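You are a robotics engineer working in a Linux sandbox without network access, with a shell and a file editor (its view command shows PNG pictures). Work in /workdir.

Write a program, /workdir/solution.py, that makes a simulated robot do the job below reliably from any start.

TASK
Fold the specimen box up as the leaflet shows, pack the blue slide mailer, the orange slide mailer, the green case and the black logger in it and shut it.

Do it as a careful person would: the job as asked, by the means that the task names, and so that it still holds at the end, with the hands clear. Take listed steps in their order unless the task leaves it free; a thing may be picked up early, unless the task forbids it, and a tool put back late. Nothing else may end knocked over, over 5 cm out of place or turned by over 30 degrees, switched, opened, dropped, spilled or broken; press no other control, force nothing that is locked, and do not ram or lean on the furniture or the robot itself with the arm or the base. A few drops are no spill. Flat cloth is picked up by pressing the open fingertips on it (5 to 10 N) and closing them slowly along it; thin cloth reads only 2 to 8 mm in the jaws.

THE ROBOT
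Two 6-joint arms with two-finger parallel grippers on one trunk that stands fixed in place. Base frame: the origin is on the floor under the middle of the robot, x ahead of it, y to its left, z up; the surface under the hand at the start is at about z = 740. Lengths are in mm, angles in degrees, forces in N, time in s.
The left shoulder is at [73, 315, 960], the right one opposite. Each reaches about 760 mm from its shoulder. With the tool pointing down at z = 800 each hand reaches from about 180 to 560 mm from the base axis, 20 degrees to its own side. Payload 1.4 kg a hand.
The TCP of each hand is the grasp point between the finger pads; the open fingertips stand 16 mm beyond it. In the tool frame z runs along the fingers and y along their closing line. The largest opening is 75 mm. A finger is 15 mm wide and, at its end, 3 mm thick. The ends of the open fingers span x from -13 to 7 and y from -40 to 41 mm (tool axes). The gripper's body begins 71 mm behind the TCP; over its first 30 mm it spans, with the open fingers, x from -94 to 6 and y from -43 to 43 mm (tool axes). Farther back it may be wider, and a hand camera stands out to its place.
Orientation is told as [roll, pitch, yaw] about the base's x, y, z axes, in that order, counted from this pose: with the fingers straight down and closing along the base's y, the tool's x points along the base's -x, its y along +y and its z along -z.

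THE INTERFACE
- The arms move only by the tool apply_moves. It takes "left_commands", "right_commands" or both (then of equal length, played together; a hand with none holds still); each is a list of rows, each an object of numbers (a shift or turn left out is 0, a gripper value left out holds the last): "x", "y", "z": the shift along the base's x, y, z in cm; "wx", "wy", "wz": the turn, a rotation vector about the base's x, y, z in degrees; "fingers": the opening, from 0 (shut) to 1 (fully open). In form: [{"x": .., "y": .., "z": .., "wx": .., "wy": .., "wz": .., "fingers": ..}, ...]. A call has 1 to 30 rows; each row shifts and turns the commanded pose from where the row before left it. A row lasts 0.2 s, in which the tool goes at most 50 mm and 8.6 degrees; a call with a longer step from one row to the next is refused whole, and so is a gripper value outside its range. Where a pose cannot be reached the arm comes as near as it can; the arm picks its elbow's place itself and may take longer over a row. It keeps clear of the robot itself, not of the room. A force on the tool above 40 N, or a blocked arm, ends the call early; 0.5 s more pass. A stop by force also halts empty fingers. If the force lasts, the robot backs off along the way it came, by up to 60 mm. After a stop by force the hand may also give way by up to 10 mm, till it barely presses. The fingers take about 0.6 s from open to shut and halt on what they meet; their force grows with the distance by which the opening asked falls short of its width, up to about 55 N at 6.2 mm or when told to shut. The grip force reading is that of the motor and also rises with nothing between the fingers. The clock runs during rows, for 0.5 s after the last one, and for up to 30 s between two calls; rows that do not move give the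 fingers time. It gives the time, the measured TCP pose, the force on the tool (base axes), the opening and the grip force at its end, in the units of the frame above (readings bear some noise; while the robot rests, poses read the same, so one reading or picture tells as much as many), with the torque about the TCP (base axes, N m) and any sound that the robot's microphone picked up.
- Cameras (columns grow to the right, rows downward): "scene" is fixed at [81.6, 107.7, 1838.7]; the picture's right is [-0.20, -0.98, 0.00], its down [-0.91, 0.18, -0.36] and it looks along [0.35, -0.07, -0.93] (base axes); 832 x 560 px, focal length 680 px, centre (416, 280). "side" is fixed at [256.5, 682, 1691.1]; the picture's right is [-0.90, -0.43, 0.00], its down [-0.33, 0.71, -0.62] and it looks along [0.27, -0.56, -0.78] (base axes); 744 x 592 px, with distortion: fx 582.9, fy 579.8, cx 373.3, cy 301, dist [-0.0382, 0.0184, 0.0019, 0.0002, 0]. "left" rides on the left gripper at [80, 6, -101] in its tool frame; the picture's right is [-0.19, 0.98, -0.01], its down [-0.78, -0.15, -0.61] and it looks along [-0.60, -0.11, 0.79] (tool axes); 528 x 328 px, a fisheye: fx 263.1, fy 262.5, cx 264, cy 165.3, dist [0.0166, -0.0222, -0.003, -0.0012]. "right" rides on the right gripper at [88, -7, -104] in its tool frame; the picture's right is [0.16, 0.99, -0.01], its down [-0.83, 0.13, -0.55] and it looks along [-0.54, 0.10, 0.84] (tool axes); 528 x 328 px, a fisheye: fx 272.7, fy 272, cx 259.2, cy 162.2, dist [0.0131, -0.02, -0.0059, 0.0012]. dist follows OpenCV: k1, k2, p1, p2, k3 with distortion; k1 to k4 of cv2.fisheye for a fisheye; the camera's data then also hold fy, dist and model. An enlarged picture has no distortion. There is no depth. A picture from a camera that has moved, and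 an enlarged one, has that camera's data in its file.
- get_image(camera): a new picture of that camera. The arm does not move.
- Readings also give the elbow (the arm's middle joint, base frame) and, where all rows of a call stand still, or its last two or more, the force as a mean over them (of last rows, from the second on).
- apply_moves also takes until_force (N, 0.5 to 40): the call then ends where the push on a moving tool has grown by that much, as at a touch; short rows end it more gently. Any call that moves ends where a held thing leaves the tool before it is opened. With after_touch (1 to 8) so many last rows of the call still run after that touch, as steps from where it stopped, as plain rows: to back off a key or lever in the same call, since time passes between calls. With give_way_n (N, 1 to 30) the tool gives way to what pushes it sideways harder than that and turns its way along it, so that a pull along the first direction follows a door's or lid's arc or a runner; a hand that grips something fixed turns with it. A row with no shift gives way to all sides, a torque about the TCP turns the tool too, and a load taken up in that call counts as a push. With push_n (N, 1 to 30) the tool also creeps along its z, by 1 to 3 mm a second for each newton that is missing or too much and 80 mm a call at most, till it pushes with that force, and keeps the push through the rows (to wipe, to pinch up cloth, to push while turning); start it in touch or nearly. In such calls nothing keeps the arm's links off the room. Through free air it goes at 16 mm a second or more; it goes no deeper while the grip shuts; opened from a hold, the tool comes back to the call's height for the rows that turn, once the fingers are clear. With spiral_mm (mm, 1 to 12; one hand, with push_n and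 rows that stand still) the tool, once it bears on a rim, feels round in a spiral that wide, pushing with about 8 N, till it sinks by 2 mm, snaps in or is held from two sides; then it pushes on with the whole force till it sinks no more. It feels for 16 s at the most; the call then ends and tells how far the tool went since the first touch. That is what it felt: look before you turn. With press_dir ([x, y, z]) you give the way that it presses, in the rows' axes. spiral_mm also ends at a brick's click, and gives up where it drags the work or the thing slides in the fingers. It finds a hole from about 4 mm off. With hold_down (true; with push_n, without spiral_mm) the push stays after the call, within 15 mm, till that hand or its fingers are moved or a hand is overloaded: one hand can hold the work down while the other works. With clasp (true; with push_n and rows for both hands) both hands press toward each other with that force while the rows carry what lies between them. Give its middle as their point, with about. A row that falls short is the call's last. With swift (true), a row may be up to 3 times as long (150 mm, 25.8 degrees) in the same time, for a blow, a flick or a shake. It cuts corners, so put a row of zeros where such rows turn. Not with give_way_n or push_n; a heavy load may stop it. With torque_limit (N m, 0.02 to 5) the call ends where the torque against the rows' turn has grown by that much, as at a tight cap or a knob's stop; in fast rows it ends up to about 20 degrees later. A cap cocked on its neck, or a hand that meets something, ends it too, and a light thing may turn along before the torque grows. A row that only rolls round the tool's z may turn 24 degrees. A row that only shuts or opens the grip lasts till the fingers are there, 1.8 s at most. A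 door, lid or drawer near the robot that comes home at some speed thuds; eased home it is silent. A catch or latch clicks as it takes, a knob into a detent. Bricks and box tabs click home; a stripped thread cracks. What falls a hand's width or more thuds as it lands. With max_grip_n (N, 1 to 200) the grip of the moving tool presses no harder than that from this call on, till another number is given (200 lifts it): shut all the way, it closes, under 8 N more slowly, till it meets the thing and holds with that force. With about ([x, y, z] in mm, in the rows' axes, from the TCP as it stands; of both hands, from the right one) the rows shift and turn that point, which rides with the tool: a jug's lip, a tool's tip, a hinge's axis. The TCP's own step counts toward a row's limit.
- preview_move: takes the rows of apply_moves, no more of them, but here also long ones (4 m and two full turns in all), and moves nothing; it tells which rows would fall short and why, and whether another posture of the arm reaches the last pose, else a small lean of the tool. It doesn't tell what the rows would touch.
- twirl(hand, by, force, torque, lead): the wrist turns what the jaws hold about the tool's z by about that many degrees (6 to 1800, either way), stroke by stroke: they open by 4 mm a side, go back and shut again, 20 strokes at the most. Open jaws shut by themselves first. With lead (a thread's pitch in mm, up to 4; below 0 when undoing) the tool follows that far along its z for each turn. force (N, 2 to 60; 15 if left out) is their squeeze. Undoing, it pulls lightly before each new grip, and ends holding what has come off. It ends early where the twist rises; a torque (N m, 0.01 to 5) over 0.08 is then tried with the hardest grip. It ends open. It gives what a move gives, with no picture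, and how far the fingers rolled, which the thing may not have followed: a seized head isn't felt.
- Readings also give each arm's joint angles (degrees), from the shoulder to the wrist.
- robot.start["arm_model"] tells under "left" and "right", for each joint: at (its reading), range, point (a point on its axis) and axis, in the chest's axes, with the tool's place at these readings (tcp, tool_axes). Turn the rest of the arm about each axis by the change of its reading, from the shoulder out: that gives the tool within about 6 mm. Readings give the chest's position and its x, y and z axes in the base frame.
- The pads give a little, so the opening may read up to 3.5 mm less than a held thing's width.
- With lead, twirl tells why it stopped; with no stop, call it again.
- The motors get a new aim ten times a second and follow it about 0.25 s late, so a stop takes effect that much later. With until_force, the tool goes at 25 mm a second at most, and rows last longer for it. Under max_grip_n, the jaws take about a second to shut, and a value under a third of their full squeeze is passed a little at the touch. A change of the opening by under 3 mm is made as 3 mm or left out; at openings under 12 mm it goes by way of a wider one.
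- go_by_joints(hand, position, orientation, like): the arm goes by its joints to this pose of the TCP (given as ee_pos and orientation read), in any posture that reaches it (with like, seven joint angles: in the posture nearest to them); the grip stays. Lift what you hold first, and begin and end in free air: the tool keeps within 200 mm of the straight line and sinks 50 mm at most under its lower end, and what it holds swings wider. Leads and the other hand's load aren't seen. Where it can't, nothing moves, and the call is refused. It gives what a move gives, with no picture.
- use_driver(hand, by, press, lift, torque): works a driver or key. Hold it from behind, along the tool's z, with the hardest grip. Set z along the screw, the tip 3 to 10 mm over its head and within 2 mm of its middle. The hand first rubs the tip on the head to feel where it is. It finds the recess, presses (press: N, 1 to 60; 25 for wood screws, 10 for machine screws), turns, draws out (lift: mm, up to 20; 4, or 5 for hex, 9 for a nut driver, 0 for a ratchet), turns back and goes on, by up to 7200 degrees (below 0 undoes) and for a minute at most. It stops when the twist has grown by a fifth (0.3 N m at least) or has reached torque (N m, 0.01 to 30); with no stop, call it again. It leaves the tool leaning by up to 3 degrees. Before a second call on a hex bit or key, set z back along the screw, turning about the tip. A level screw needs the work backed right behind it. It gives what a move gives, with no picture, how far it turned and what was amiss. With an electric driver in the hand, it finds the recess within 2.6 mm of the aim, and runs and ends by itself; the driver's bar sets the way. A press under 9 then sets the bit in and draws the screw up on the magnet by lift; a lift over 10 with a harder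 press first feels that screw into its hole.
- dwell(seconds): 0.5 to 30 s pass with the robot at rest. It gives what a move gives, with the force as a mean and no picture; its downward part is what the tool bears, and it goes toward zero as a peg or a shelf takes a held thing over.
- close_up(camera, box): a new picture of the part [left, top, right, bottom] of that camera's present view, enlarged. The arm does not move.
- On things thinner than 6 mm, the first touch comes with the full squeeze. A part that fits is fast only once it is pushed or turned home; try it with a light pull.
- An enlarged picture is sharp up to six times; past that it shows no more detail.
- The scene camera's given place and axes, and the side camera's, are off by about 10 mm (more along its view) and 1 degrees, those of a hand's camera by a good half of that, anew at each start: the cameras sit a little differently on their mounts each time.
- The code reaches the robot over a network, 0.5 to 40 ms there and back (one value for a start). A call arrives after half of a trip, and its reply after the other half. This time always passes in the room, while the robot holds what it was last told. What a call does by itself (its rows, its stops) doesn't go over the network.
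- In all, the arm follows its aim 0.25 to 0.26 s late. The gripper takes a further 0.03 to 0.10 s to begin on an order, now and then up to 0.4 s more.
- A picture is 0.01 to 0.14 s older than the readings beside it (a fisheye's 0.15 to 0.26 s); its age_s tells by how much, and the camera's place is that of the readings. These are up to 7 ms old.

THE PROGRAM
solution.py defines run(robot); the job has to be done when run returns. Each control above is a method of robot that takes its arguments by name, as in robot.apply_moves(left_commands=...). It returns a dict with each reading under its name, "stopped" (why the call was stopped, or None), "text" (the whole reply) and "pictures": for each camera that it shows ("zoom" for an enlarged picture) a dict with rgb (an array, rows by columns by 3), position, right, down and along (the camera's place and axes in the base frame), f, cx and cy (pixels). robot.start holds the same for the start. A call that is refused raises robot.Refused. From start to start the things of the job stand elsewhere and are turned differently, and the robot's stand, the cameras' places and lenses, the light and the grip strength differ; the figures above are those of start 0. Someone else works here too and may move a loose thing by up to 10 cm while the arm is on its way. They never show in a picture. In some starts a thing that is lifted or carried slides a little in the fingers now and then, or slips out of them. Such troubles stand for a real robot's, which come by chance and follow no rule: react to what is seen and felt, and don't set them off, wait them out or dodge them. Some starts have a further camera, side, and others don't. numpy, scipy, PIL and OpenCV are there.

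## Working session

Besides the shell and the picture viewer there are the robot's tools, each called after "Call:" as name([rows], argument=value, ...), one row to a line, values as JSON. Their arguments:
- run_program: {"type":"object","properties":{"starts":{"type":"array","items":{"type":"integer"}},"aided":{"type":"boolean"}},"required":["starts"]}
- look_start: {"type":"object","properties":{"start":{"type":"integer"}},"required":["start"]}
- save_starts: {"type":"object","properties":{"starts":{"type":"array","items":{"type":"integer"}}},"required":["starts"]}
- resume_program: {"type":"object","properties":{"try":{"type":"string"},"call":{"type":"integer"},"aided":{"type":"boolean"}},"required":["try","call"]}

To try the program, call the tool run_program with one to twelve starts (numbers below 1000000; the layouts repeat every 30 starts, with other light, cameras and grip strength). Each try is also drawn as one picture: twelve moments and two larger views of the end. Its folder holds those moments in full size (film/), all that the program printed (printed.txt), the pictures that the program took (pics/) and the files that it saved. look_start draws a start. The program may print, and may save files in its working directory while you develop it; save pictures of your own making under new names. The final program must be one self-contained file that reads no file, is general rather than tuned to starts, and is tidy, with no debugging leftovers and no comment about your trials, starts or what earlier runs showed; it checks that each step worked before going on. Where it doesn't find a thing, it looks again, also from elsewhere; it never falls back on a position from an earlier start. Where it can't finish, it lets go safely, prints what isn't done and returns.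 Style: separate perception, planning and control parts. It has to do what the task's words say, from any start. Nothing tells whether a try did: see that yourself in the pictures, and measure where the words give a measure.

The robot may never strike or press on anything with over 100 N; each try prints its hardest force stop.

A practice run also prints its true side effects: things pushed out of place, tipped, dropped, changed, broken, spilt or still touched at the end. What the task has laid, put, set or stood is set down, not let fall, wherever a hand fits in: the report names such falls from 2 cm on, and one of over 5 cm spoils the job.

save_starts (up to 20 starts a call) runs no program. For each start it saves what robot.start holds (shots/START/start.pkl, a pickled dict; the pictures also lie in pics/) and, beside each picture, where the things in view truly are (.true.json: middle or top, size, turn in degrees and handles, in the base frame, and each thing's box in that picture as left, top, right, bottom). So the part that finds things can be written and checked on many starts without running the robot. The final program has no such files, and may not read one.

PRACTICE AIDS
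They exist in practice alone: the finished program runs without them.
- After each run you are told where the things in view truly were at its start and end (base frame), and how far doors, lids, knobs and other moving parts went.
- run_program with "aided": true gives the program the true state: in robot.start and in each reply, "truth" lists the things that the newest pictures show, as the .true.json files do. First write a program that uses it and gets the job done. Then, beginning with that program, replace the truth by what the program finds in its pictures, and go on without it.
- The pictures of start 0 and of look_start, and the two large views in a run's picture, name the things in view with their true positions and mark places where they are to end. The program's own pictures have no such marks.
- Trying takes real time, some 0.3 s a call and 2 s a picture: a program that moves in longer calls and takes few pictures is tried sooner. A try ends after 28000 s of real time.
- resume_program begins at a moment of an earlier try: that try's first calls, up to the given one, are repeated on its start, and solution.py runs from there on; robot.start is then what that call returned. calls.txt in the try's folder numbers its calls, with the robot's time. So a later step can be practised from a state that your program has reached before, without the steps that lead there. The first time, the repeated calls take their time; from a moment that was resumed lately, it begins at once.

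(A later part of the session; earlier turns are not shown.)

```bash
cd /workdir && cat src/a_geometry.py src/b1_views.py
```

```text
"""Folds the specimen box, packs the four items into it and shuts it.

Parts: geometry (arm and box models), perception, planning, control and the job itself.
Lengths are in mm, angles in degrees, forces in N.
"""
import copy
import re
from collections import namedtuple

import cv2
import numpy as np
from scipy.ndimage import map_coordinates
from scipy.optimize import least_squares

# ======================================================================================
# Geometry: vectors, arm model
# ======================================================================================

HANDS = ('left', 'right')
SIDE = {'left': 1, 'right': -1}
U, V, W = np.eye(3)
TIP = np.array([0, 0, 17.0])                    # end of the shut fingers, tool frame
WRIST = np.array([-44.0, 0, -166.3])            # wrist centre, tool frame
UPPER_ARM, FOREARM, WRIST_LINK, ELBOW_CRANK = 264.0, 252.2, 74.0, 13.76
JOINT_LOW = np.array([-148, -88, 2, -88, 2, -118.0])
JOINT_HIGH = np.array([173, 118, 175, 88, 178, 118.0])
JOINT_STIFFNESS = np.array([80, 80, 80, 10, 10, 10.0])      # N m / rad
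FULL_OPENING = 75.0


class Trouble(Exception):
    """A step of the job did not work."""


def vec(*values):
    return np.array(values, float)


def unit(v):
    return np.asarray(v, float) / np.linalg.norm(v)


def cross(a, b):
    return np.array([a[1] * b[2] - a[2] * b[1], a[2] * b[0] - a[0] * b[2], a[0] * b[1] - a[1] * b[0]])


def sin(degrees):
    return np.sin(np.radians(degrees))


def cos(degrees):
    return np.cos(np.radians(degrees))


def heading(v):
    return np.degrees(np.arctan2(v[1], v[0]))


def wrap(degrees):
    return (degrees + 180) % 360 - 180


def rot(turn):
    """Rotation matrix of a rotation vector."""
    return cv2.Rodrigues(np.radians(np.asarray(turn, float)))[0]


def turn_of(R):
    """Rotation vector of a rotation matrix."""
    return np.degrees(cv2.Rodrigues(np.ascontiguousarray(R))[0].ravel())


def tool_axes(along, camera):
    """Tool orientation with the fingers along a direction and the camera toward another."""
    z = unit(along)
    x = unit(camera - z * (camera @ z))
    return np.stack([x, cross(z, x), z], 1)


def read_pose(reply, hand):
    roll, pitch, yaw = reply[hand + '_orientation']
    R = rot(yaw * W) @ rot(pitch * V) @ rot(roll * U) @ np.diag([-1.0, 1, -1])
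    return np.array(reply[hand + '_ee_pos'], float), R


def shoulder(hand):
    return vec(60, 300 * SIDE[hand], 960)


def inverse(hand, p, R):
    """Joint angles of a TCP pose, and how much room they leave (below 0: out of reach)."""
    s = SIDE[hand]
    d = p + R @ WRIST - shoulder(hand)
    azimuth = heading(d)
    out, across = vec(cos(azimuth), sin(azimuth), 0), vec(-sin(azimuth), cos(azimuth), 0)
    z = R[:, 2]
    pitch = (np.degrees(np.arctan2(z @ out, z[2])) + 30) % 360 - 30
    a, b = np.hypot(d[0], d[1]) - 20 - WRIST_LINK * sin(pitch), d[2] - WRIST_LINK * cos(pitch)
    span = np.hypot(a, b)
    bend = np.degrees(np.arccos(np.clip((span ** 2 - UPPER_ARM ** 2 - FOREARM ** 2) / (2 * UPPER_ARM * FOREARM), -1, 1)))
    q2 = np.degrees(np.arctan2(a, b) - np.arctan2(FOREARM * sin(bend), UPPER_ARM + FOREARM * cos(bend)))
    q3 = bend + ELBOW_CRANK
    q5 = 90 + s * np.degrees(np.arcsin(np.clip(z @ across, -1, 1)))
    t = R.T @ (sin(pitch) * W - cos(pitch) * out)
    q = vec(-s * azimuth, q2, q3, pitch - q2 - q3, q5, -s * np.degrees(np.arctan2(t[1], -t[0])))
    return q, min((q - JOINT_LOW).min(), (JOINT_HIGH - q).min(), (UPPER_ARM + FOREARM - span) / 2)


Chain = namedtuple('Chain', 'p R points axes')


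def forward(hand, q):
    """TCP pose, and a point and the axis of every joint."""
    s = SIDE[hand]
    out = vec(cos(q[0]), -s * sin(q[0]), 0)
    across = cross(W, out)

    def toward(pitch):
        return sin(pitch) * out + cos(pitch) * W

    pitch = q[1] + q[2] + q[3]
    root = shoulder(hand) + 20 * out
    elbow = root + UPPER_ARM * toward(q[1])
    cuff = elbow + FOREARM * toward(q[1] + q[2] - ELBOW_CRANK)
    wrist = cuff + WRIST_LINK * toward(pitch)
    z = sin(q[4]) * toward(pitch) - s * cos(q[4]) * across
    swing = toward(pitch - 90)
    x = -cos(q[5]) * swing + s * sin(q[5]) * cross(z, swing)
    R = np.stack([x, cross(z, x), z], 1)
    points = np.array([shoulder(hand), root, elbow, cuff, wrist, wrist])
    axes = np.array([-s * W, across, across, across, s * swing, -s * z])
    return Chain(wrist - R @ WRIST, R, points, axes)


class Aim(namedtuple('Aim', 'p R force torque')):
    """Where a tool truly is to be, and the force and torque (about the TCP) that it is to exert."""

    @staticmethod
    def of(point, R, at=TIP, force=(0, 0, 0)):
        """The tool's point `at` lies at `point` and exerts `force`."""
        force = np.asarray(force, float)
        return Aim(point - R @ at, R, force, cross(R @ at, force))

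    def point(self, at=TIP):
        return self.p + self.R @ at

    def shifted(self, shift):
        return self._replace(p=self.p + shift)

    def backed(self, distance):
        return self.pushing((0, 0, 0)).shifted(-distance * self.R[:, 2])

    def pushing(self, force, at=TIP):
        return Aim.of(self.point(at), self.R, at, force)

    def blend(self, other, k):
        R = rot(k * turn_of(other.R @ self.R.T)) @ self.R
        return Aim(self.p + k * (other.p - self.p), R, self.force + k * (other.force - self.force),
                   self.torque + k * (other.torque - self.torque))


def load_deflection(hand, q, aim):
    """How far the soft joints must be commanded past `q` to exert the aim's load."""
    chain = forward(hand, q)
    moments = np.cross(chain.p - chain.points, aim.force) + aim.torque
    return np.degrees((moments * chain.axes).sum(1) / 1000 / JOINT_STIFFNESS)


def compliance(hand, q):
    """How far the fingertips give for each newton, as a matrix."""
    chain = forward(hand, q)
    levers = np.cross(chain.axes, chain.p + chain.R @ TIP - chain.points)
    return levers.T @ (levers / JOINT_STIFFNESS[:, None]) / 1000


# ======================================================================================
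# Geometry: box model
#
# Box frame: origin in the middle of the base, v toward the lid, w up, and u across, away from
# the robot in the working pose. The box is symmetric, so this frame may be a mirrored one.
# ======================================================================================

CARD = 1.5                                      # half the card's thickness
Panel = namedtuple('Panel', 'parent hinge out outline')
SLOTS = [np.array([(31.8, -77.2), (31.8, -72.5), (69, -72.5), (69, -77.2)]) * (s, 1) for s in (1, -1)]


def build_panels():
    def symmetric(*half):
        return np.array(list(half) + [(-u, v) for u, v in half[::-1]], float)

    panels = {
        'base': Panel(None, 0 * U, U, symmetric((91.5, -81.5), (91.5, 81.5))),
        'front': Panel('base', -81.55 * V, -V, symmetric((92.8, -132.6), (92.8, -87.5), (91.5, -81.5))),
        'ridge': Panel('front', -132.6 * V, -V, symmetric((88.1, -139.4), (88.4, -132.6))),
        'inner': Panel('ridge', -139.4 * V, -V, symmetric(
            (32.7, -188.6), (35, -191.6), (65.7, -191.6), (68, -188.6), (85.5, -188.6), (88.1, -139.4))),
        'back': Panel('base', 81.55 * V, V, symmetric((91.5, 81.5), (91.4, 132.5))),
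        'lid': Panel('back', 132.5 * V, V, symmetric((87.1, 132.5), (87.1, 139), (87.1, 279.2), (87.1, 285.5))),
        'flap': Panel('lid', 285.5 * V, V, symmetric((81, 285.5), (70.2, 328))),
    }
    side = np.array([(91.5, -78.1), (142.3, -78.1), (142.3, 78.1), (91.5, 78.1)])
    ear = np.array([(94.9, 78.1), (140.2, 78.1), (140.2, 117.5), (130.1, 137.2), (94.9, 137.2)])
    wing = np.array([(87.1, 139), (96.2, 141.6), (103.2, 146.3), (112, 155.4), (121.3, 169.7), (129.4, 186.2),
                     (129.4, 262), (87.1, 279.2)])
    for name, s in (('far', 1), ('near', -1)):
        panels[name + ' side'] = Panel('base', 91.5 * s * U, s * U, side * (s, 1))
        panels[name + ' front ear'] = Panel(name + ' side', vec(91.5 * s, -78.1, 0), -V, ear * (s, -1))
        panels[name + ' back ear'] = Panel(name + ' side', vec(91.5 * s, 78.1, 0), V, ear * (s, 1))
        panels[name + ' wing'] = Panel('lid', 87.1 * s * U, s * U, wing * (s, 1))
    return panels


PANELS = build_panels()


class Box:
    """The pose of the box's base and the fold angle of every other panel."""

    def __init__(self, R, t, angles=None):
        self.R, self.t = R, t
        self.angles = dict.fromkeys(PANELS, 0.0) if angles is None else angles
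        self._frames = {'base': (R, t)}

    def frame(self, name):
        """Map from the flat blank to the room for the points of a panel."""
        if name not in self._frames:
            panel = PANELS[name]
            R, t = self.frame(panel.parent)
            fold = rot(self.angles[name] * cross(panel.out, W))
            self._frames[name] = R @ fold, t + R @ (panel.hinge - fold @ panel.hinge)
        return self._frames[name]

    def frames(self):
        return tuple(map(np.array, zip(*map(self.frame, PANELS))))

    def point(self, flat, name='base'):
        R, t = self.frame(name)
        return np.asarray(flat, float) @ R.T + t

    def way(self, flat, name='base'):
        return np.asarray(flat, float) @ self.frame(name)[0].T

    def local(self, point):
        return (point - self.t) @ self.R

    def folded(self, angles):
        return Box(self.R, self.t, {**self.angles, **angles})

    def moved(self, shift=0.0, turn=(0, 0, 0), about=None):
        """Turned about a point of the room (its own middle if none is given), then shifted."""
        about, R = self.t if about is None else about, rot(turn)
        return Box(R @ self.R, about + R @ (self.t - about) + shift, self.angles)

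    def tipped(self, name, angle):
        """Turned about the crease of a panel that stays where it is, till that crease has this angle."""
        R, t = self.frame(name)
        flat = Box(np.eye(3), np.zeros(3), {**self.angles, name: angle})
        R1, t1 = flat.frame(name)
        return Box(R @ R1.T, t - R @ R1.T @ t1, flat.angles)

    def rolled(self, angle):
        """Stood on the foot of one side wall, the far side (below 0: the near side) raised by an angle."""
        return self.moved(turn=angle * cross(self.way(U), W), about=self.point(vec(-93 * np.sign(angle), 0, -CARD)))

    def pitched(self, angle):
        """Stood on the foot of the front wall, the lid's end raised by an angle."""
        return self.moved(turn=angle * cross(self.way(V), W), about=self.point(vec(0, -83, -CARD)))

    def aim(self, point, along, camera, name='base', force=(0, 0, 0), at=TIP):
        """An aim told in the flat coordinates of a panel."""
        R = tool_axes(self.way(along, name), self.way(camera, name))
        return Aim.of(self.point(point, name), R, at, self.way(force, name))
# ======================================================================================
# Perception: pictures, and the box's edges in them
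# ======================================================================================

DIRECTIONS = 16                                 # edge directions that are told apart
FULL_CONTRAST = 0.09                            # step in log brightness per pixel that counts as a sure edge


class View:
    """A picture and the camera that took it."""

    def __init__(self, picture):
        self.R = rot(turn_of(np.stack([picture['right'], picture['down'], picture['along']], 1)))
        self.t = np.array(picture['position'], float)
        self.focal = vec(picture['f'], picture.get('fy', picture['f']))
        self.centre = vec(picture['cx'], picture['cy']) - 0.5
        self.fisheye = picture['dist'] if picture.get('model') == 'fisheye' else None
        self.rgb = np.asarray(picture['rgb'], np.float32)
        self.light = cv2.GaussianBlur(np.log(self.rgb @ np.float32([0.2, 0.4, 0.4]) + 25), (0, 0), 0.8)
        self.free = np.pad(np.ones(np.subtract(self.light.shape, 6), np.uint8), 3)      # 0 where nothing is seen
        self._edge_maps = {}

    def placed(self, R, t):
        view = copy.copy(self)
        view.R, view.t = R, t
        return view

    def nudged(self, turn, shift=0.0, about=None):
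        about, R = self.t if about is None else about, rot(turn)
        return self.placed(R @ self.R, about + R @ (self.t - about) + shift)

    def project(self, points):
        local = (points - self.t) @ self.R
        if self.fisheye is None:
            return local[..., :2] / np.maximum(local[..., 2:], 1) * self.focal + self.centre
        radius = np.hypot(local[..., :1], local[..., 1:2]) + 1e-9
        angle = np.minimum(np.arctan2(radius, local[..., 2:]), 1.45)
        bent = angle * np.polyval([*self.fisheye[::-1], 1], angle ** 2)
        return local[..., :2] / radius * bent * self.focal + self.centre

    def scale(self, points):
        """Pixels per mm."""
        return self.focal[0] / np.linalg.norm(points - self.t, axis=-1)

    def cells(self, pixels):
        """Rows and columns; what lies outside the picture falls on its rim."""
        rows, columns = self.free.shape
        return (np.clip(pixels[..., 1] + 0.5, 0, rows - 1).astype(int), np.clip(pixels[..., 0] + 0.5, 0, columns - 1).astype(int))

    def sees(self, points):
        return self.free[self.cells(self.project(points))] > 0

    def hide(self, posture):
        """Blanks out an arm."""
        centres, radii = posture.balls(fine=True, whole=True)
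        ahead = (centres - self.t) @ self.R[:, 2] > np.maximum(0.3 * np.linalg.norm(centres - self.t, axis=1), 1.6 * radii + 12)
        centres, radii = centres[ahead], radii[ahead]
        margin = 7 if self.fisheye is None else 4
        for (x, y), radius in zip(self.project(centres), (radii + margin) * self.scale(centres)):
            cv2.circle(self.free, (int(x), int(y)), int(radius) + 1, 0, -1)
        for finger in np.split(posture.fingers, 2):
            if ((finger - self.t) @ self.R[:, 2]).min() > 30:
                cv2.fillConvexPoly(self.free, cv2.convexHull(self.project(finger).astype(np.int32)), 0)

    def colours(self, points):
        """The colours at a grid of points."""
        pixels = self.project(points).astype(np.float32)
        return cv2.remap(self.rgb, pixels[..., 0], pixels[..., 1], cv2.INTER_LINEAR)

    def edge_maps(self, slack):
        """For each direction, how sure it is that an edge with its dark side on the right runs within `slack` pixels."""
        slack = max(1, int(round(slack)))
        if slack not in self._edge_maps:
            gx, gy = (cv2.Sobel(self.light, cv2.CV_32F, *order, scale=1 / 8 / FULL_CONTRAST) * self.free for order in ((1, 0), (0, 1)))
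            maps = []
            for angle in np.arange(DIRECTIONS) * 360 / DIRECTIONS:
                c, s = float(cos(angle)), float(sin(angle))
                fall = s * gx - c * gy
                sure = np.clip(np.abs(fall) - 1.5 * np.abs(c * gx + s * gy) - 0.1, 0, 1) * np.where(fall > 0, 1, 0.5).astype(np.float32)
                maps.append(cv2.blur(cv2.dilate(sure, np.ones((slack | 1,) * 2, np.uint8)), (slack + 1 | 1,) * 2))
            self._edge_maps[slack] = np.array(maps)
        return self._edge_maps[slack]

    def support(self, points, tangents, slack):
        """How well edges in these places (the last but one axis runs over them) agree with the picture."""
        if not points.shape[-2]:
            return np.zeros(points.shape[:-2])
        pixels = self.project(points)
        run = self.project(points + tangents) - pixels
        direction = np.rint(np.arctan2(run[..., 1], run[..., 0]) * (DIRECTIONS / 2 / np.pi)).astype(int) % DIRECTIONS
        cells = self.cells(pixels)
        return ((self.edge_maps(slack)[(direction, *cells)] - 0.25) * self.free[cells]).sum(-1)


def sample_edges(spacing=5.0):
    """Points along all cuts and creases: panel, flat point, way out of the panel, and crease (-1 for a cut)."""
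    samples = []
    for index, (name, panel) in enumerate(PANELS.items()):
        sense = np.sign(cv2.contourArea(panel.outline.astype(np.float32), oriented=True))
        loops = [(panel.outline, sense)] + [(slot, s) for slot, s in zip(SLOTS, (1, -1)) if name == 'base']
        joined = [other for other in PANELS if PANELS[other].parent == name or other == name != 'base']
        for loop, sense in loops:
            for a, b in zip(loop, np.roll(loop, -1, 0)):
                length = np.linalg.norm(b - a)
                out = sense * cross(vec(*b - a, 0), W) / length
                for k in np.linspace(2.5, length - 2.5, int(length / spacing)) / length:
                    point = vec(*a + k * (b - a), 0)
                    creases = [PANEL_NAMES.index(other) for other in joined
                               if abs((point - PANELS[other].hinge) @ PANELS[other].out) < 0.3]
                    samples.append((index, point, out, creases[0] if creases else -1))
    return [np.array(column) for column in zip(*samples)]


PANEL_NAMES = list(PANELS)
PANEL_LOW, PANEL_HIGH = (np.array([pick(panel.outline, 0) for panel in PANELS.values()]) for pick in (np.min, np.max))
EDGE_PANEL, EDGE_POINT, EDGE_OUT, EDGE_CREASE = sample_edges()


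class Edges:
    """The edges of the box that a view shows. Their tangents have the darker side on the right."""

    def __init__(self, box, view):
        R, t = box.frames()
        eyes = np.einsum('kji,kj->ki', R, view.t - t)                   # the camera in each panel's flat coordinates
        ray = eyes[EDGE_PANEL] - EDGE_POINT
        ray /= np.linalg.norm(ray, axis=1, keepdims=True)
        face = np.where(ray[:, 2:] > 0, 1, -1)
        bend = np.where(EDGE_CREASE < 0, 0, np.array(list(box.angles.values()))[EDGE_CREASE])
        corner = EDGE_POINT + face * CARD * (W - np.tan(np.radians(np.clip(bend, -90, 90) / 2))[:, None] * EDGE_OUT)
        shows = (EDGE_CREASE < 0) | (np.abs(bend) > 25)
        end_on = (EDGE_CREASE < 0) & ((ray * EDGE_OUT).sum(1) > 0.75)   # both rims of these cuts show
        run = np.linalg.det(box.R) * face * np.cross(W, EDGE_OUT)
        self.panel = np.r_[EDGE_PANEL[shows], EDGE_PANEL[end_on]]
        self.flat = np.r_[corner[shows], (EDGE_POINT - face * CARD * W)[end_on]]
        points = self.points(box)
        keep = view.sees(points)
        local = (points[None, keep] - t[:, None]) @ R
        share = local[..., 2] / (local[..., 2] - eyes[:, None, 2] + 1e-9)
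        hit = local[..., :2] + share[..., None] * (eyes[:, None, :2] - local[..., :2])
        inside = ((hit > PANEL_LOW[:, None] + 0.5) & (hit < PANEL_HIGH[:, None] - 0.5)).all(-1)
        own = np.arange(len(R))[:, None] == self.panel[keep]
        keep[keep] = ~(inside & (share > 0) & (share < 1) & ~own).any(0)
        self.panel, self.flat = self.panel[keep], self.flat[keep]
        self.where = points[keep]
        self.tangents = np.einsum('nij,nj->ni', R[self.panel], np.r_[run[shows], -run[end_on]][keep])

    def points(self, box):
        R, t = box.frames()
        return np.einsum('nij,nj->ni', R[self.panel], self.flat) + t[self.panel]

    def match(self, view, reach):
        """Looks across every edge, up to `reach` mm, for the likeliest step in brightness."""
        pixels, scale = view.project(self.where), view.scale(self.where)
        run = view.project(self.where + self.tangents) - pixels
        self.normals = run[:, ::-1] * (-1, 1) / (np.linalg.norm(run, axis=1, keepdims=True) + 1e-9)
        span = np.clip(reach * scale, 1.5, 30)[:, None]
        offsets = np.arange(-np.ceil(span.max(initial=1)) - 1, np.ceil(span.max(initial=1)) + 1.1, 0.5)
        line = pixels[:, None] + offsets[:, None] * self.normals[:, None]
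        light = map_coordinates(view.light, [line[..., 1], line[..., 0]], order=1, mode='nearest')
        fall = (light[:, :-2] - light[:, 2:]) / FULL_CONTRAST
        step = np.abs(np.diff(np.exp(light), axis=1))
        step = step[:, 1:] + step[:, :-1]
        before, here, after, offsets = step[:, :-2], step[:, 1:-1], step[:, 2:], offsets[2:-2]
        sure = (np.sqrt(np.minimum(np.abs(fall), 2)) * np.where(fall > 0, 1, 0.5) * (np.abs(fall) > 0.2))[:, 1:-1]
        sure *= (here > before) & (here >= after) & (view.free[view.cells(line[:, 2:-2])] > 0) & (np.abs(offsets) <= span)
        best = np.arange(len(sure)), np.argmax(sure * (1 - 0.5 * (offsets / span) ** 2), axis=1)
        between = 0.25 * (before - after)[best] / np.minimum((before - 2 * here + after)[best], -1e-6)
        self.found = pixels + (offsets[best[1]] + np.clip(between, -0.5, 0.5))[:, None] * self.normals
        self.sure, self.noise = np.minimum(sure[best], 1), np.hypot(0.35, 0.3 * scale)
        self.spread = np.maximum(span[:, 0] / 5 / self.noise, 1.2)
        return self

    def misses(self, box, view):
        """Distances to the matched steps, in units of their noise."""
        return ((view.project(self.points(box)) - self.found) * self.normals).sum(1) / self.noise


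Fit = namedtuple('Fit', 'box views edges agree information')


def fit_edges(model, doubts, reaches):
    """Lays the box's edges on those of the pictures.

    `model` makes the box and the views from unknowns that are expected within `doubts` of zero.
    """
    x, doubts = np.zeros(len(doubts)), np.asarray(doubts, float)
    for reach in reaches:
        box, views = model(x)
        edges = [Edges(box, view).match(view, reach) for view in views]

        def misses(values):
            state, cameras = model(values)
            return np.concatenate([e.misses(state, view) for e, view in zip(edges, cameras)])

        sure, spread = (np.concatenate([getattr(e, name) for e in edges]) for name in ('sure', 'spread'))
        miss = misses(x)
        slopes = np.stack([(misses(x + 0.02 * step) - miss) / 0.02 for step in np.eye(len(x))], 1)
        step = np.zeros(len(x))
        for width in (4, 2, 1, 1, 1, 1):
            weights = 0.1 * sure / (1 + ((miss + slopes @ step) / (width * spread)) ** 2) ** 1.5
            information = slopes.T @ (slopes * weights[:, None])
            step = -np.linalg.solve(information + np.diag(doubts ** -2), slopes.T @ (weights * miss) + x / doubts ** 2)
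        x += step
    return Fit(*model(x), edges, sure * (np.abs(misses(x)) < 2.5), information)


def grid(*ranges):
    """All combinations of values, each given by its largest size and its step."""
    axes = [np.arange(-int(most / step), int(most / step) + 1) * step for most, step in ranges]
    return np.stack(np.meshgrid(*axes, indexing='ij'), -1).reshape(-1, len(axes)).astype(float)


def search_pose(box, views, shift, turn, step):
    """The pose on the table, within a shift and a turn of the given one, that the pictures support best."""
    shifts = grid((shift, step), (shift, step), (0, 1))
    seen = [Edges(box, view) for view in views]
    radius = max(np.linalg.norm(e.where - box.t, axis=1).max(initial=100) for e in seen)
    best, most = box, -np.inf
    for (angle,) in grid((turn, np.degrees(1.4 * step / radius))):
        R, support = rot(angle * W), 0
        for view, e in zip(views, seen):
            some = slice(None, None, 1 + len(e.where) * len(shifts) // 150000)
            points = (e.where[some] - box.t) @ R.T + box.t + shifts[:, None]
            support = support + some.step * view.support(points, e.tangents[some] @ R.T, 1.5 * step * view.scale(box.t))
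        if support.max() > most:
            best, most = box.moved(shifts[support.argmax()], angle * W), support.max()
    return best, most


def locate_camera(view, box, turn, shift):
    """The true pose of a camera that sees the box, if it is within about a turn and a shift of the given one."""
    edges = Edges(box, view)
    if turn > 1.5:
        turns = grid(*[(turn, 1.5)] * 3)
        undo = np.array([rot(t) for t in turns])
        support = view.support((edges.where - view.t)[::3] @ undo + view.t, edges.tangents[::3] @ undo, 0.04 * view.focal[0])
        view = view.nudged(turns[support.argmax()])
    return fit_edges(lambda x: (box, [view.nudged(x[:3], x[3:], box.t)]), [turn] * 3 + [shift] * 3, (16, 16, 10, 10, 6, 4, 2.5))
```

```bash
cd /workdir && cat src/c_clearance.py src/d_grips.py
```

```text
# ======================================================================================
# Planning: clearances and paths through free air
# ======================================================================================

# Capsules (link, one end, other end, radius). Links: upper arm, forearm, wrist, hand, two fingers.
CAPSULES = [(0, (0, 0, 0), (264, 0, 0), 45), (1, (0, 0, 0), (15, 0, 55), 50), (1, (30, 0, 55), (252, 0, 0), 36),
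            (2, (0, -15, 0), (0, 15, 0), 36), (2, (74, 0, 45), (74, 0, 75), 36), (2, (25, 0, 45), (50, 0, 70), 32),
            (3, (-44, 0, -166), (-44, 0, -95), 33), (3, (-80, 26, -76), (-8, 26, -76), 21),
            (3, (-80, -26, -76), (-8, -26, -76), 21), (3, (-14, 0, -115), (85, 0, -113), 10),
            (3, (95, 0, -112), (96, 0, -111), 22)]
CAPSULES += [(link, *c) for link in (4, 5) for c in (
    ((0, 2, 14), (0, 12, -55), 8), ((-10, 3, 5), (-50, 10, -45), 8), ((-85, 10, -60), (0, 15, -58), 15))]
CAPSULE_LINK = np.array([c[0] for c in CAPSULES])
CAPSULE_ENDS = np.array([c[1:3] for c in CAPSULES], float)
CAPSULE_RADIUS = np.array([c[3] for c in CAPSULES], float)
FINGERS_FROM = 11
PLATE_MIDDLE, PLATE_HALF = vec(40, 0, 853), vec(122, 427, 42)       # the plate that carries the arms


def finger_skin():
    """Points on one finger, its pad at y = 0."""
    points = []
    for depth in np.arange(0, 55, 4.0):
        back, front, thick = -6 - 0.94 * depth, 6 + 0.1 * depth, 3 + 0.3 * depth
        points += [(x, y, 17 - depth) for x in np.linspace(back, front, 4) for y in (0, thick)]
    return np.array(points)


FINGER_SKIN = finger_skin()


def link_frames(hand, q, opening):
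    chain = forward(hand, q)
    joints, across = chain.points[1:5], chain.axes[1]
    origins, frames = list(joints[:3]), []
    for a, b in zip(joints, joints[1:]):
        x = unit(b - a)
        frames.append(np.stack([x, across, cross(x, across)], 1))
    half = chain.R[:, 1] * opening / 2
    origins += [chain.p, chain.p + half, chain.p - half]
    frames += [chain.R, chain.R, chain.R * vec(1, -1, 1)]
    return np.array(origins), np.array(frames)


class Posture:
    """The space that an arm takes up."""

    def __init__(self, hand, q, opening):
        origins, frames = link_frames(hand, q, opening)
        self.ends = origins[CAPSULE_LINK, None] + np.einsum('kij,knj->kni', frames[CAPSULE_LINK], CAPSULE_ENDS)
        self.fingers = np.vstack([FINGER_SKIN @ frames[k].T + origins[k] for k in (4, 5)])

    def balls(self, fine=False, whole=False):
        """Centres and radii of balls that fill the arm from the elbow on; with `fine`, the fingers' true skin is used."""
        keep = np.arange(len(CAPSULES)) > (-1 if whole else 1)
        if fine:
            keep[FINGERS_FROM:] = False
            keep[[-1, -4]] = True
        a, b = self.ends[keep, 0], self.ends[keep, 1]
        centres = (a + (b - a) * np.linspace(0, 1, 7)[:, None, None]).reshape(-1, 3)
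        radii = np.tile(CAPSULE_RADIUS[keep], 7)
        if fine:
            return np.vstack([centres, self.fingers]), np.r_[radii, np.zeros(len(self.fingers))]
        return centres, radii

    def gap_to_arm(self, other):
        a, c = self.ends[:, None, 0], other.ends[None, :, 0]
        d1, d2, r = self.ends[:, None, 1] - a, other.ends[None, :, 1] - c, a - c
        l1, l2, b = (d1 * d1).sum(-1), (d2 * d2).sum(-1), (d1 * d2).sum(-1)
        r1, r2 = (d1 * r).sum(-1), (d2 * r).sum(-1)
        s = np.clip((b * r2 - r1 * l2) / np.maximum(l1 * l2 - b * b, 1e-9), 0, 1)
        t = np.clip((b * s + r2) / l2, 0, 1)
        s = np.clip((b * t - r1) / l1, 0, 1)
        distance = np.linalg.norm(r + d1 * s[..., None] - d2 * t[..., None], axis=-1)
        return (distance - CAPSULE_RADIUS[:, None] - CAPSULE_RADIUS).min()

    def gap_to_block(self, middle, half, R=np.eye(3), fine=False):
        centres, radii = self.balls(fine)
        beyond = np.abs((centres - middle) @ R) - half
        return (np.linalg.norm(np.maximum(beyond, 0), axis=1) + np.minimum(beyond.max(1), 0) - radii).min()

    def gap_to_plate(self):
        return self.gap_to_block(PLATE_MIDDLE, PLATE_HALF)

    def gap_to_level(self, height):
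        centres, radii = self.balls(fine=True)
        return (centres[:, 2] - radii).min() - height

    def gap_to_panel(self, box, name):
        low, high = PANELS[name].outline.min(0), PANELS[name].outline.max(0)
        middle = box.point([*(low + high) / 2, 0], name)
        return self.gap_to_block(middle, vec(*(high - low) / 2, CARD), box.frame(name)[0], fine=True)

    def gap_to_box(self, box, but=()):
        return min(self.gap_to_panel(box, name) for name in PANELS if name not in but)


class Room:
    """What is known of the things around the arms."""

    def __init__(self):
        self.table = None                       # height of the table top
        self.box = None
        self.blocks = {}                        # name: (middle, half size, axes) of things to keep off

    def gaps(self, posture, other):
        """For each obstacle, how much more room a travelling arm has than it needs."""
        gaps = [posture.gap_to_arm(other) - 28, posture.gap_to_plate() - 28, posture.gap_to_level(self.table) - 35]
        gaps += [posture.gap_to_block(*block) - 20 for block in self.blocks.values()]
        if self.box is not None:
            gaps.append(posture.gap_to_box(self.box) - 20)
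        return np.array(gaps)


def parked(hand):
    """A pose at the robot's side from which the arm hides nothing."""
    return Aim.of(vec(270, 400 * SIDE[hand], 925), tool_axes(-W, vec(-1, 0, 0)))


def joint_line(q0, q1, stride=1.0):
    count = int(np.ceil((np.abs(q1 - q0) / vec(4, 4, 4, 7, 7, 7)).max() / stride + 1e-6))
    return q0 + (q1 - q0) * np.linspace(0, 1, count + 1)[1:, None]


def free_path(hand, q0, q1, opening, other, room):
    """Joint angles along a way through free air, or None. Near its ends it may be as tight as they are."""
    def gaps(q):
        return room.gaps(Posture(hand, q, opening), other)

    def needed(q):
        return np.minimum(0, np.minimum(*(g - 3 + 0.5 * np.abs(q - end)[:3].max() for g, end in ends)))

    def clear(a, b):
        key = a.tobytes() + b.tobytes()
        if key not in known:
            known[key] = all((gaps(q) >= needed(q)).all() for q in chance.permutation(joint_line(a, b, 0.6)))
        return known[key]

    def retreats(q):
        p, R = forward(hand, q)[:2]
        inward = unit((shoulder(hand) - p) * vec(1, 1, 0))
        found = [q]
        for back, up in ((0, 40), (60, 0), (0, 90), (70, 70), (0, 150)):
            options = (inverse(hand, p - back * R[:, 2] + up * W + pull * inward, R) for pull in (0, 30, 60))
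            found += [there for there, reach in options if reach > 10][:1]
        return found

    def length(route):
        return sum(len(joint_line(a, b)) for a, b in zip(route, route[1:]))

    known, ends, chance = {}, [(gaps(q0), q0), (gaps(q1), q1)], np.random.default_rng(0)
    rest = inverse(hand, *parked(hand)[:2])[0]
    pairs = [(a, b) for a in retreats(q0) for b in retreats(q1)]
    detours = (q0 + q1 + rest) / 3 + chance.normal(size=(60, 6)) * vec(20, 15, 15, 20, 20, 40)
    for middle in [[], [rest]] + [[q] for q in np.clip(detours, JOINT_LOW + 10, JOINT_HIGH - 10)]:
        for route in sorted(([q0, a, *middle, b, q1] for a, b in pairs), key=length):
            if all(clear(a, b) for a, b in zip(route, route[1:])):
                return np.vstack([joint_line(a, b) for a, b in zip(route, route[1:]) if a is not b])
    return None
# ======================================================================================
# Planning: grips on the card
# ======================================================================================


class Grip(namedtuple('Grip', 'panel point along camera')):
    """A pinch on a panel: place of the fingertips, their direction and the camera's side, in flat coordinates."""

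    def on(self, box, force=(0, 0, 0)):
        return box.aim(self.point, self.along, self.camera, self.panel).pushing(force)


def leaning(direction, toward, angle):
    """The direction of fingers whose hand leans over toward one side."""
    return cos(angle) * direction - sin(angle) * toward


def wall_grip(name, end, lean, v=0.0, depth=26.0):
    """On a side wall, by the hand at that end of the box (1: the lid's, -1: the front)."""
    out = PANELS[name].out
    return Grip(name, (142.3 - depth) * out + v * V, leaning(-out, end * V, lean), end * V)


def ear_grip(name, lean=0.0):
    """On an ear's top edge. The wrist's range decides on which side the camera is."""
    panel = PANELS[name]
    top = PANELS[panel.parent].out
    near = top @ U < 0
    point = 126 * top + (78.1 + (38 if near else 44)) * panel.out
    return Grip(name, point, leaning(-top, panel.out, lean), -panel.out if near else panel.out)


def wing_grip(name):
    """On a wing's front end."""
    out = PANELS[name].out
    return Grip(name, 113 * out + 243 * V, leaning(-out, V, 68), V - out)


FRONT_GRIP = Grip('front', vec(0, -105, 3.4), V, -U)            # on the finished, double front wall
FLAP_GRIP = Grip('flap', vec(-10, 305, 0), leaning(-V, -U, 45), -U)


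def propped(flat, tool):
    """The state of a blank that stands on its far crease with its near wall in the fingers, and that grip."""
    tip, along = flat.local(tool.point()) - 91.5 * U, tool.R[:, 2] @ flat.R
    a, d = tip[::2], unit(along[::2])
    to_crease = -(a @ d) - np.sqrt(max((a @ d) ** 2 - a @ a + 183 ** 2, 0))
    to_crease = np.clip(to_crease, 10, 45)
    tipped = heading((a + to_crease * d) * (-1, 1))
    box = flat.tipped('far side', tipped).folded({'near side': heading(d * (1, -1)) - tipped})
    return box, wall_grip('near side', 1, np.degrees(np.arcsin(-along[1])), tip[1], 50.8 - to_crease)


def behind_lid(box, reach, push, down=None):
    """Aim and opening of a hand that pushes the back wall with one fingertip and has the other on the lid."""
    wall, lid = box.point(vec(0, 120, -3), 'back'), box.point(vec(0, 132.5 + reach, -3), 'lid')
    chord = (lid - wall) @ box.R
    lean, opening = min(heading(chord[1:] * (-1, 1)), 72), min(np.linalg.norm(chord) - 3, FULL_OPENING)
    R = tool_axes(box.way(leaning(leaning(-W, V, lean), -U, 12)), box.way(-U))
    lower_tip = TIP - np.sign(R[2, 1]) * (opening / 2 + CARD) * V
    return Aim.of(wall, R, lower_tip, box.way(vec(0, -push, -(reach / 30 if down is None else down)))), opening


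def touching(hand, point, force=(0, 0, 0)):
    """Shut fingertips on a point, the hand leaning toward its shoulder as far as the reach needs."""
    inward = (shoulder(hand) - point) * vec(1, 1, 0)
    lean = np.interp(np.linalg.norm(inward), (380, 700), (8, 52))
    return Aim.of(point, tool_axes(leaning(-W, unit(inward), lean), inward), TIP + 6 * U, force)


def springs_back_to(angle, held=0.0):
    """The angle that a crease keeps after it was held at another for so many seconds."""
    return np.interp(held, (0, 4, 12, 30), (0.54, 0.59, 0.61, 0.64)) * max(angle - 11, 0)


def steps(start, end, step):
    """Values after `start` up to `end`, about `step` apart."""
    return np.linspace(start, end, max(1, int(np.ceil(abs(end - start) / step))) + 1)[1:]
```

```bash
cd /workdir && cat src/e_control.py src/f_hands.py
```

```text
# ======================================================================================
# Control
# ======================================================================================

FRICTION_LAG = vec(0.35, 0.3, 0.35, 0.35, 0.4, 0.3)     # how far each joint trails its command
ROW_SHIFT, ROW_TURN, ROWS_PER_CALL = 45.0, 8.0, 30
Command = namedtuple('Command', 'p R opening')


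class Dropped(Trouble):
    """A held thing left the fingers."""


class Arm:
    """Turns true aims into commands for one soft, slightly misread arm."""

    def __init__(self, hand, reply):
        self.hand = hand
        self.offsets = np.zeros(6)              # true joint angles minus read ones
        self.opening = reply[hand + '_grip_width']
        self.rebase(reply)

    def rebase(self, reply):
        """Takes the place where the arm stands as its aim."""
        self.sent = read_pose(reply, self.hand)
        self.lead, self.extra = np.zeros(6), np.zeros(3)
        self.q = self.joints(reply)
        self.aim = Aim.of(*forward(self.hand, self.q)[:2], at=np.zeros(3))

    def joints(self, reply):
        return inverse(self.hand, *read_pose(reply, self.hand))[0] + self.offsets

    def command(self, aim):
        """The commanded pose and opening that bring the tool to an aim."""
        q, room = inverse(self.hand, aim.p, aim.R)
        if room < 0:
            raise Trouble(f'the {self.hand} hand cannot reach {aim.point().round()}')
        self.lead = np.clip(self.lead + 1.5 * (q - self.q), -FRICTION_LAG, FRICTION_LAG)
        self.q, self.aim = q, aim
        bend = load_deflection(self.hand, q, aim) + load_deflection(self.hand, q, aim.pushing(self.extra))
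        return Command(*forward(self.hand, q + bend + self.lead - self.offsets)[:2], self.opening)

    def posture(self):
        return Posture(self.hand, self.q, self.opening)


class Arms:
    """Moves both arms along aims and keeps the newest readings."""

    def __init__(self, robot):
        self.robot, self.reply = robot, robot.start
        self.arm = {hand: Arm(hand, self.reply) for hand in HANDS}
        self.clicks = 0                         # how many have been heard so far

    def call(self, control, **arguments):
        reply = getattr(self.robot, control)(**arguments)
        if 'left_ee_pos' in reply:
            self.reply = reply
        self.clicks += sum(line.count('click') for line in reply['text'].splitlines() if line.startswith('heard'))
        return reply

    def aim(self, hand):
        return self.arm[hand].aim

    def where(self, hand):
        """Where the tool truly is."""
        return Aim.of(*forward(hand, self.arm[hand].joints(self.reply))[:2], at=np.zeros(3))

    def width(self, hand):
        return self.reply[hand + '_grip_width']

    def force(self, hand):
        return np.array(self.reply[hand + '_contact_force'], float)

    def wait(self, seconds):
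        while seconds > 0:
            self.call('dwell', seconds=float(np.clip(seconds, 0.5, 30)))
            seconds -= 30

    def grip(self, hand, opening, rest=4, **options):
        self.move({hand: []}, {hand: opening}, rest=rest, **options)

    def insist(self, hand, way, most, tolerance=2.0):
        """Pushes harder along a direction, by `most` at the most, till the fingertips are at their aim."""
        aim, extra = self.aim(hand), 0.0
        for _ in range(6):
            short = (aim.point() - self.where(hand).point()) @ way
            if short < tolerance or extra >= most:
                break
            extra = min(extra + 0.5 + 0.3 * short, most)
            self.move({hand: [aim.pushing(aim.force + extra * way)]})
        return extra

    def settle(self, *hands, most=8.0, tolerance=2.0):
        """Finds the extra force that brings the fingertips to their aim. It stays on till `relax`."""
        for _ in range(4):
            misses = {hand: self.aim(hand).point() - self.where(hand).point() for hand in hands}
            if max(map(np.linalg.norm, misses.values())) < tolerance:
                break
            for hand, miss in misses.items():
                arm = self.arm[hand]
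                arm.extra = arm.extra + np.linalg.solve(compliance(hand, arm.q), miss)
                arm.extra *= min(1, most / np.linalg.norm(arm.extra))
            self.move({hand: [self.aim(hand)] for hand in hands})

    def relax(self, *hands):
        for hand in hands:
            self.arm[hand].extra = np.zeros(3)

    def resync(self, hands=HANDS):
        """Makes the read pose the commanded one, which is not known exactly after a stop."""
        for hand in hands:
            reply = self.reply
            self.arm[hand].sent = read_pose(reply, hand)
            try:
                self.call('go_by_joints', hand=hand, position=list(reply[hand + '_ee_pos']),
                          orientation=list(reply[hand + '_orientation']), like=list(reply[hand + '_joint angles']))
            except self.robot.Refused:
                pass

    def move(self, paths, openings=None, speed=100.0, turning=35.0, rest=1, laden=False, **options):
        """Plays lists of aims, the hands' k-th aims together. An opening is a number, or a list with one per aim.

        Card that slides off a finger is no reason to stop; with `laden`, a thing that leaves the fingers is.
        """
        before = {hand: dict(vars(self.arm[hand])) for hand in paths}
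        try:
            plan = self._plan(paths, openings or {}, speed, turning)
        except Trouble:
            for hand, state in before.items():
                vars(self.arm[hand]).update(state)
            raise
        still = plan[-1] if plan else {hand: Command(*self.arm[hand].sent, self.arm[hand].opening) for hand in paths}
        self._play(plan + [still] * rest, laden, options)

    def _plan(self, paths, openings, speed, turning):
        plan, widths = [], {}
        for hand, width in openings.items():
            if np.ndim(width):
                widths[hand] = list(width)
            else:
                self.arm[hand].opening = width
        for k in range(max(len(path) for path in paths.values())):
            legs = {hand: (self.aim(hand), path[k] if k < len(path) else self.aim(hand)) for hand, path in paths.items()}
            ramps = {hand: (self.arm[hand].opening, w[min(k, len(w) - 1)]) for hand, w in widths.items()}
            count = max(self._rows_needed(a, b, speed, turning) for a, b in legs.values())
            for part in np.arange(1, count + 1) / count:
                for hand, (a, b) in ramps.items():
                    self.arm[hand].opening = a + (b - a) * part
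                plan.append(self._commands({hand: a.blend(b, part) for hand, (a, b) in legs.items()}))
        return plan

    def _commands(self, aims):
        return {hand: self.arm[hand].command(aim) for hand, aim in aims.items()}

    @staticmethod
    def _rows_needed(a, b, speed, turning):
        seconds = max(np.linalg.norm(b.point() - a.point()) / speed, np.linalg.norm(turn_of(b.R @ a.R.T)) / turning,
                      np.linalg.norm(b.force - a.force) / 15)
        return max(1, int(np.ceil(seconds / 0.2 - 0.1)))

    def _short_rows(self, plan):
        """The plan with steps put in wherever one is too long for a row."""
        short, last = [], {hand: self.arm[hand].sent for hand in plan[0]}
        for commands in plan:
            legs = {hand: (c.p - last[hand][0], turn_of(c.R @ last[hand][1].T)) for hand, c in commands.items()}
            count = int(max(max(np.linalg.norm(shift) / ROW_SHIFT, np.linalg.norm(turn) / ROW_TURN)
                            for shift, turn in legs.values())) + 1
            for part in np.arange(1, count + 1) / count:
                short.append({hand: Command(last[hand][0] + part * shift, rot(part * turn) @ last[hand][1], commands[hand].opening)
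                              for hand, (shift, turn) in legs.items()})
            last = commands
        return short

    def _row(self, hand, command):
        p, R = self.arm[hand].sent
        self.arm[hand].sent = command[:2]
        values = (*(command.p - p) / 10, *turn_of(command.R @ R.T), np.clip(command.opening / FULL_OPENING, 0, 1))
        return dict(zip(('x', 'y', 'z', 'wx', 'wy', 'wz', 'fingers'), map(float, values)))

    def _play(self, plan, laden, options):
        while plan:
            plan = self._short_rows(plan)
            part, hands = plan[:ROWS_PER_CALL], list(plan[0])
            rows = {hand + '_commands': [self._row(hand, commands[hand]) for commands in part] for hand in hands}
            reply = self.call('apply_moves', **rows, **options)
            stop = reply['stopped'] or ''
            if 'held thing left' in stop and not laden:
                idle = {hand: Command(*arm.sent, arm.opening) for hand, arm in self.arm.items()}
                row = re.search(r'row (\d+)', stop)
                done = min(int(row.group(1)) if row else len(part), len(plan) - 1)
                plan = [{**idle, **commands} for commands in plan[done:]]
                self.resync()
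            elif stop or 'out of reach' in reply['text']:
                for hand in HANDS if stop else hands:
                    self.arm[hand].rebase(reply)
                    self.resync([hand])
                raise (Dropped if 'held thing left' in stop else Trouble)('a move ended early: ' + (stop or 'out of reach'))
            else:
                plan = plan[ROWS_PER_CALL:]
class Hands:
    """The basic acts of the two hands on the box."""

    def __init__(self, arms, room):
        self.arms, self.room = arms, room
        self.grips = {}                         # hand: its grip on the box

    def travel(self, hand, aim, opening=None):
        """Through free air to an aim."""
        arm, other = self.arms.arm[hand], self.arms.arm[HANDS[hand == 'left']]
        opening = arm.opening if opening is None else opening
        goal, reach = inverse(hand, aim.p, aim.R)
        path = free_path(hand, arm.q, goal, max(opening, arm.opening), other.posture(), self.room) if reach >= 0 else None
        if path is None:
            raise Trouble(f'the {hand} hand has no way to {aim.point().round()}')
        aims = [Aim.of(*forward(hand, q)[:2], at=np.zeros(3)) for q in path]
        self.arms.relax(hand)
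        self.arms.move({hand: aims}, {hand: opening}, speed=220, turning=45)

    def park(self, *hands):
        for hand in hands:
            self.travel(hand, parked(hand))

    def press(self, hand, aim, force):
        """Sets the shut fingertips down and presses."""
        self.travel(hand, aim.shifted(45 * W), 0)
        self.arms.move({hand: [aim.shifted(6 * W), aim.pushing(-force * W)]}, speed=60)

    def lift_off(self, *hands, height=50):
        self.arms.relax(*hands)
        eased = {hand: self.arms.aim(hand).pushing(0 * W) for hand in hands}
        self.arms.move({hand: [aim, aim.shifted(height * W)] for hand, aim in eased.items()})

    def pinch(self, hand, grip, folded=None, opening=FULL_OPENING, standoff=50):
        """Takes a panel between the fingers. With `folded`, shutting them also brings the box to that state."""
        box = self.room.box
        folded = box if folded is None else folded
        aim = grip.on(folded)
        across, panel = aim.R[:, 1], PANELS[grip.panel]
        outward = PANELS[panel.parent].out if grip.panel.endswith(' ear') else panel.out
        edge = grip.point + ((panel.outline @ outward[:2]).max() - grip.point @ outward) * outward
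        swing = box.point(edge, grip.panel) - folded.point(edge, grip.panel)
        room = max(opening / 2 - 11, 0)
        around = aim.shifted(swing - np.clip(swing @ across, -room, room) * across)
        self.travel(hand, around.backed(standoff), opening)
        self.arms.move({hand: [around]}, speed=70)
        self.arms.move({hand: [around.blend(aim, k) for k in steps(0, 1, 0.2)]}, {hand: opening * steps(1, 0, 0.2)}, rest=4)
        dragged = (self.arms.where(hand).point() - aim.point()) @ folded.frame(grip.panel)[0]
        self.grips[hand], self.room.box = grip._replace(point=grip.point + dragged * vec(1, 1, 0)), folded

    def carry(self, boxes, **pace):
        """Brings the box through these states with the hands that hold it."""
        self.arms.move({hand: [grip.on(box) for box in boxes] for hand, grip in self.grips.items()}, **pace)
        self.room.box = boxes[-1]

    def slide(self, R, t):
        """Slides the held box over the table to a pose."""
        box = self.room.box
        turn, shift = wrap(heading(R[:, 0]) - heading(box.R[:, 0])), (t - box.t) * vec(1, 1, 0)
        self.carry([box.moved(k * shift, k * turn * W) for k in steps(0, 1, 0.2)], speed=70)

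    def fold(self, angles):
        """Turns creases to these angles by a pinched panel."""
        box = self.room.box
        turns = {name: angle - box.angles[name] for name, angle in angles.items()}
        parts = steps(0, 1, 6 / max(6, *map(abs, turns.values())))
        self.carry([box.folded({name: box.angles[name] + k * turn for name, turn in turns.items()}) for k in parts])

    def crease(self, name, angle, seconds):
        """Holds a pinched panel folded too far, so that it keeps the fold, and eases it back."""
        self.fold({name: angle})
        self.arms.wait(seconds)
        self.fold({name: springs_back_to(angle, seconds)})

    def release(self, hand, opening=30, standoff=55):
        del self.grips[hand]
        self.arms.grip(hand, opening, rest=3)
        self.arms.move({hand: [self.arms.aim(hand).backed(standoff)]})
```

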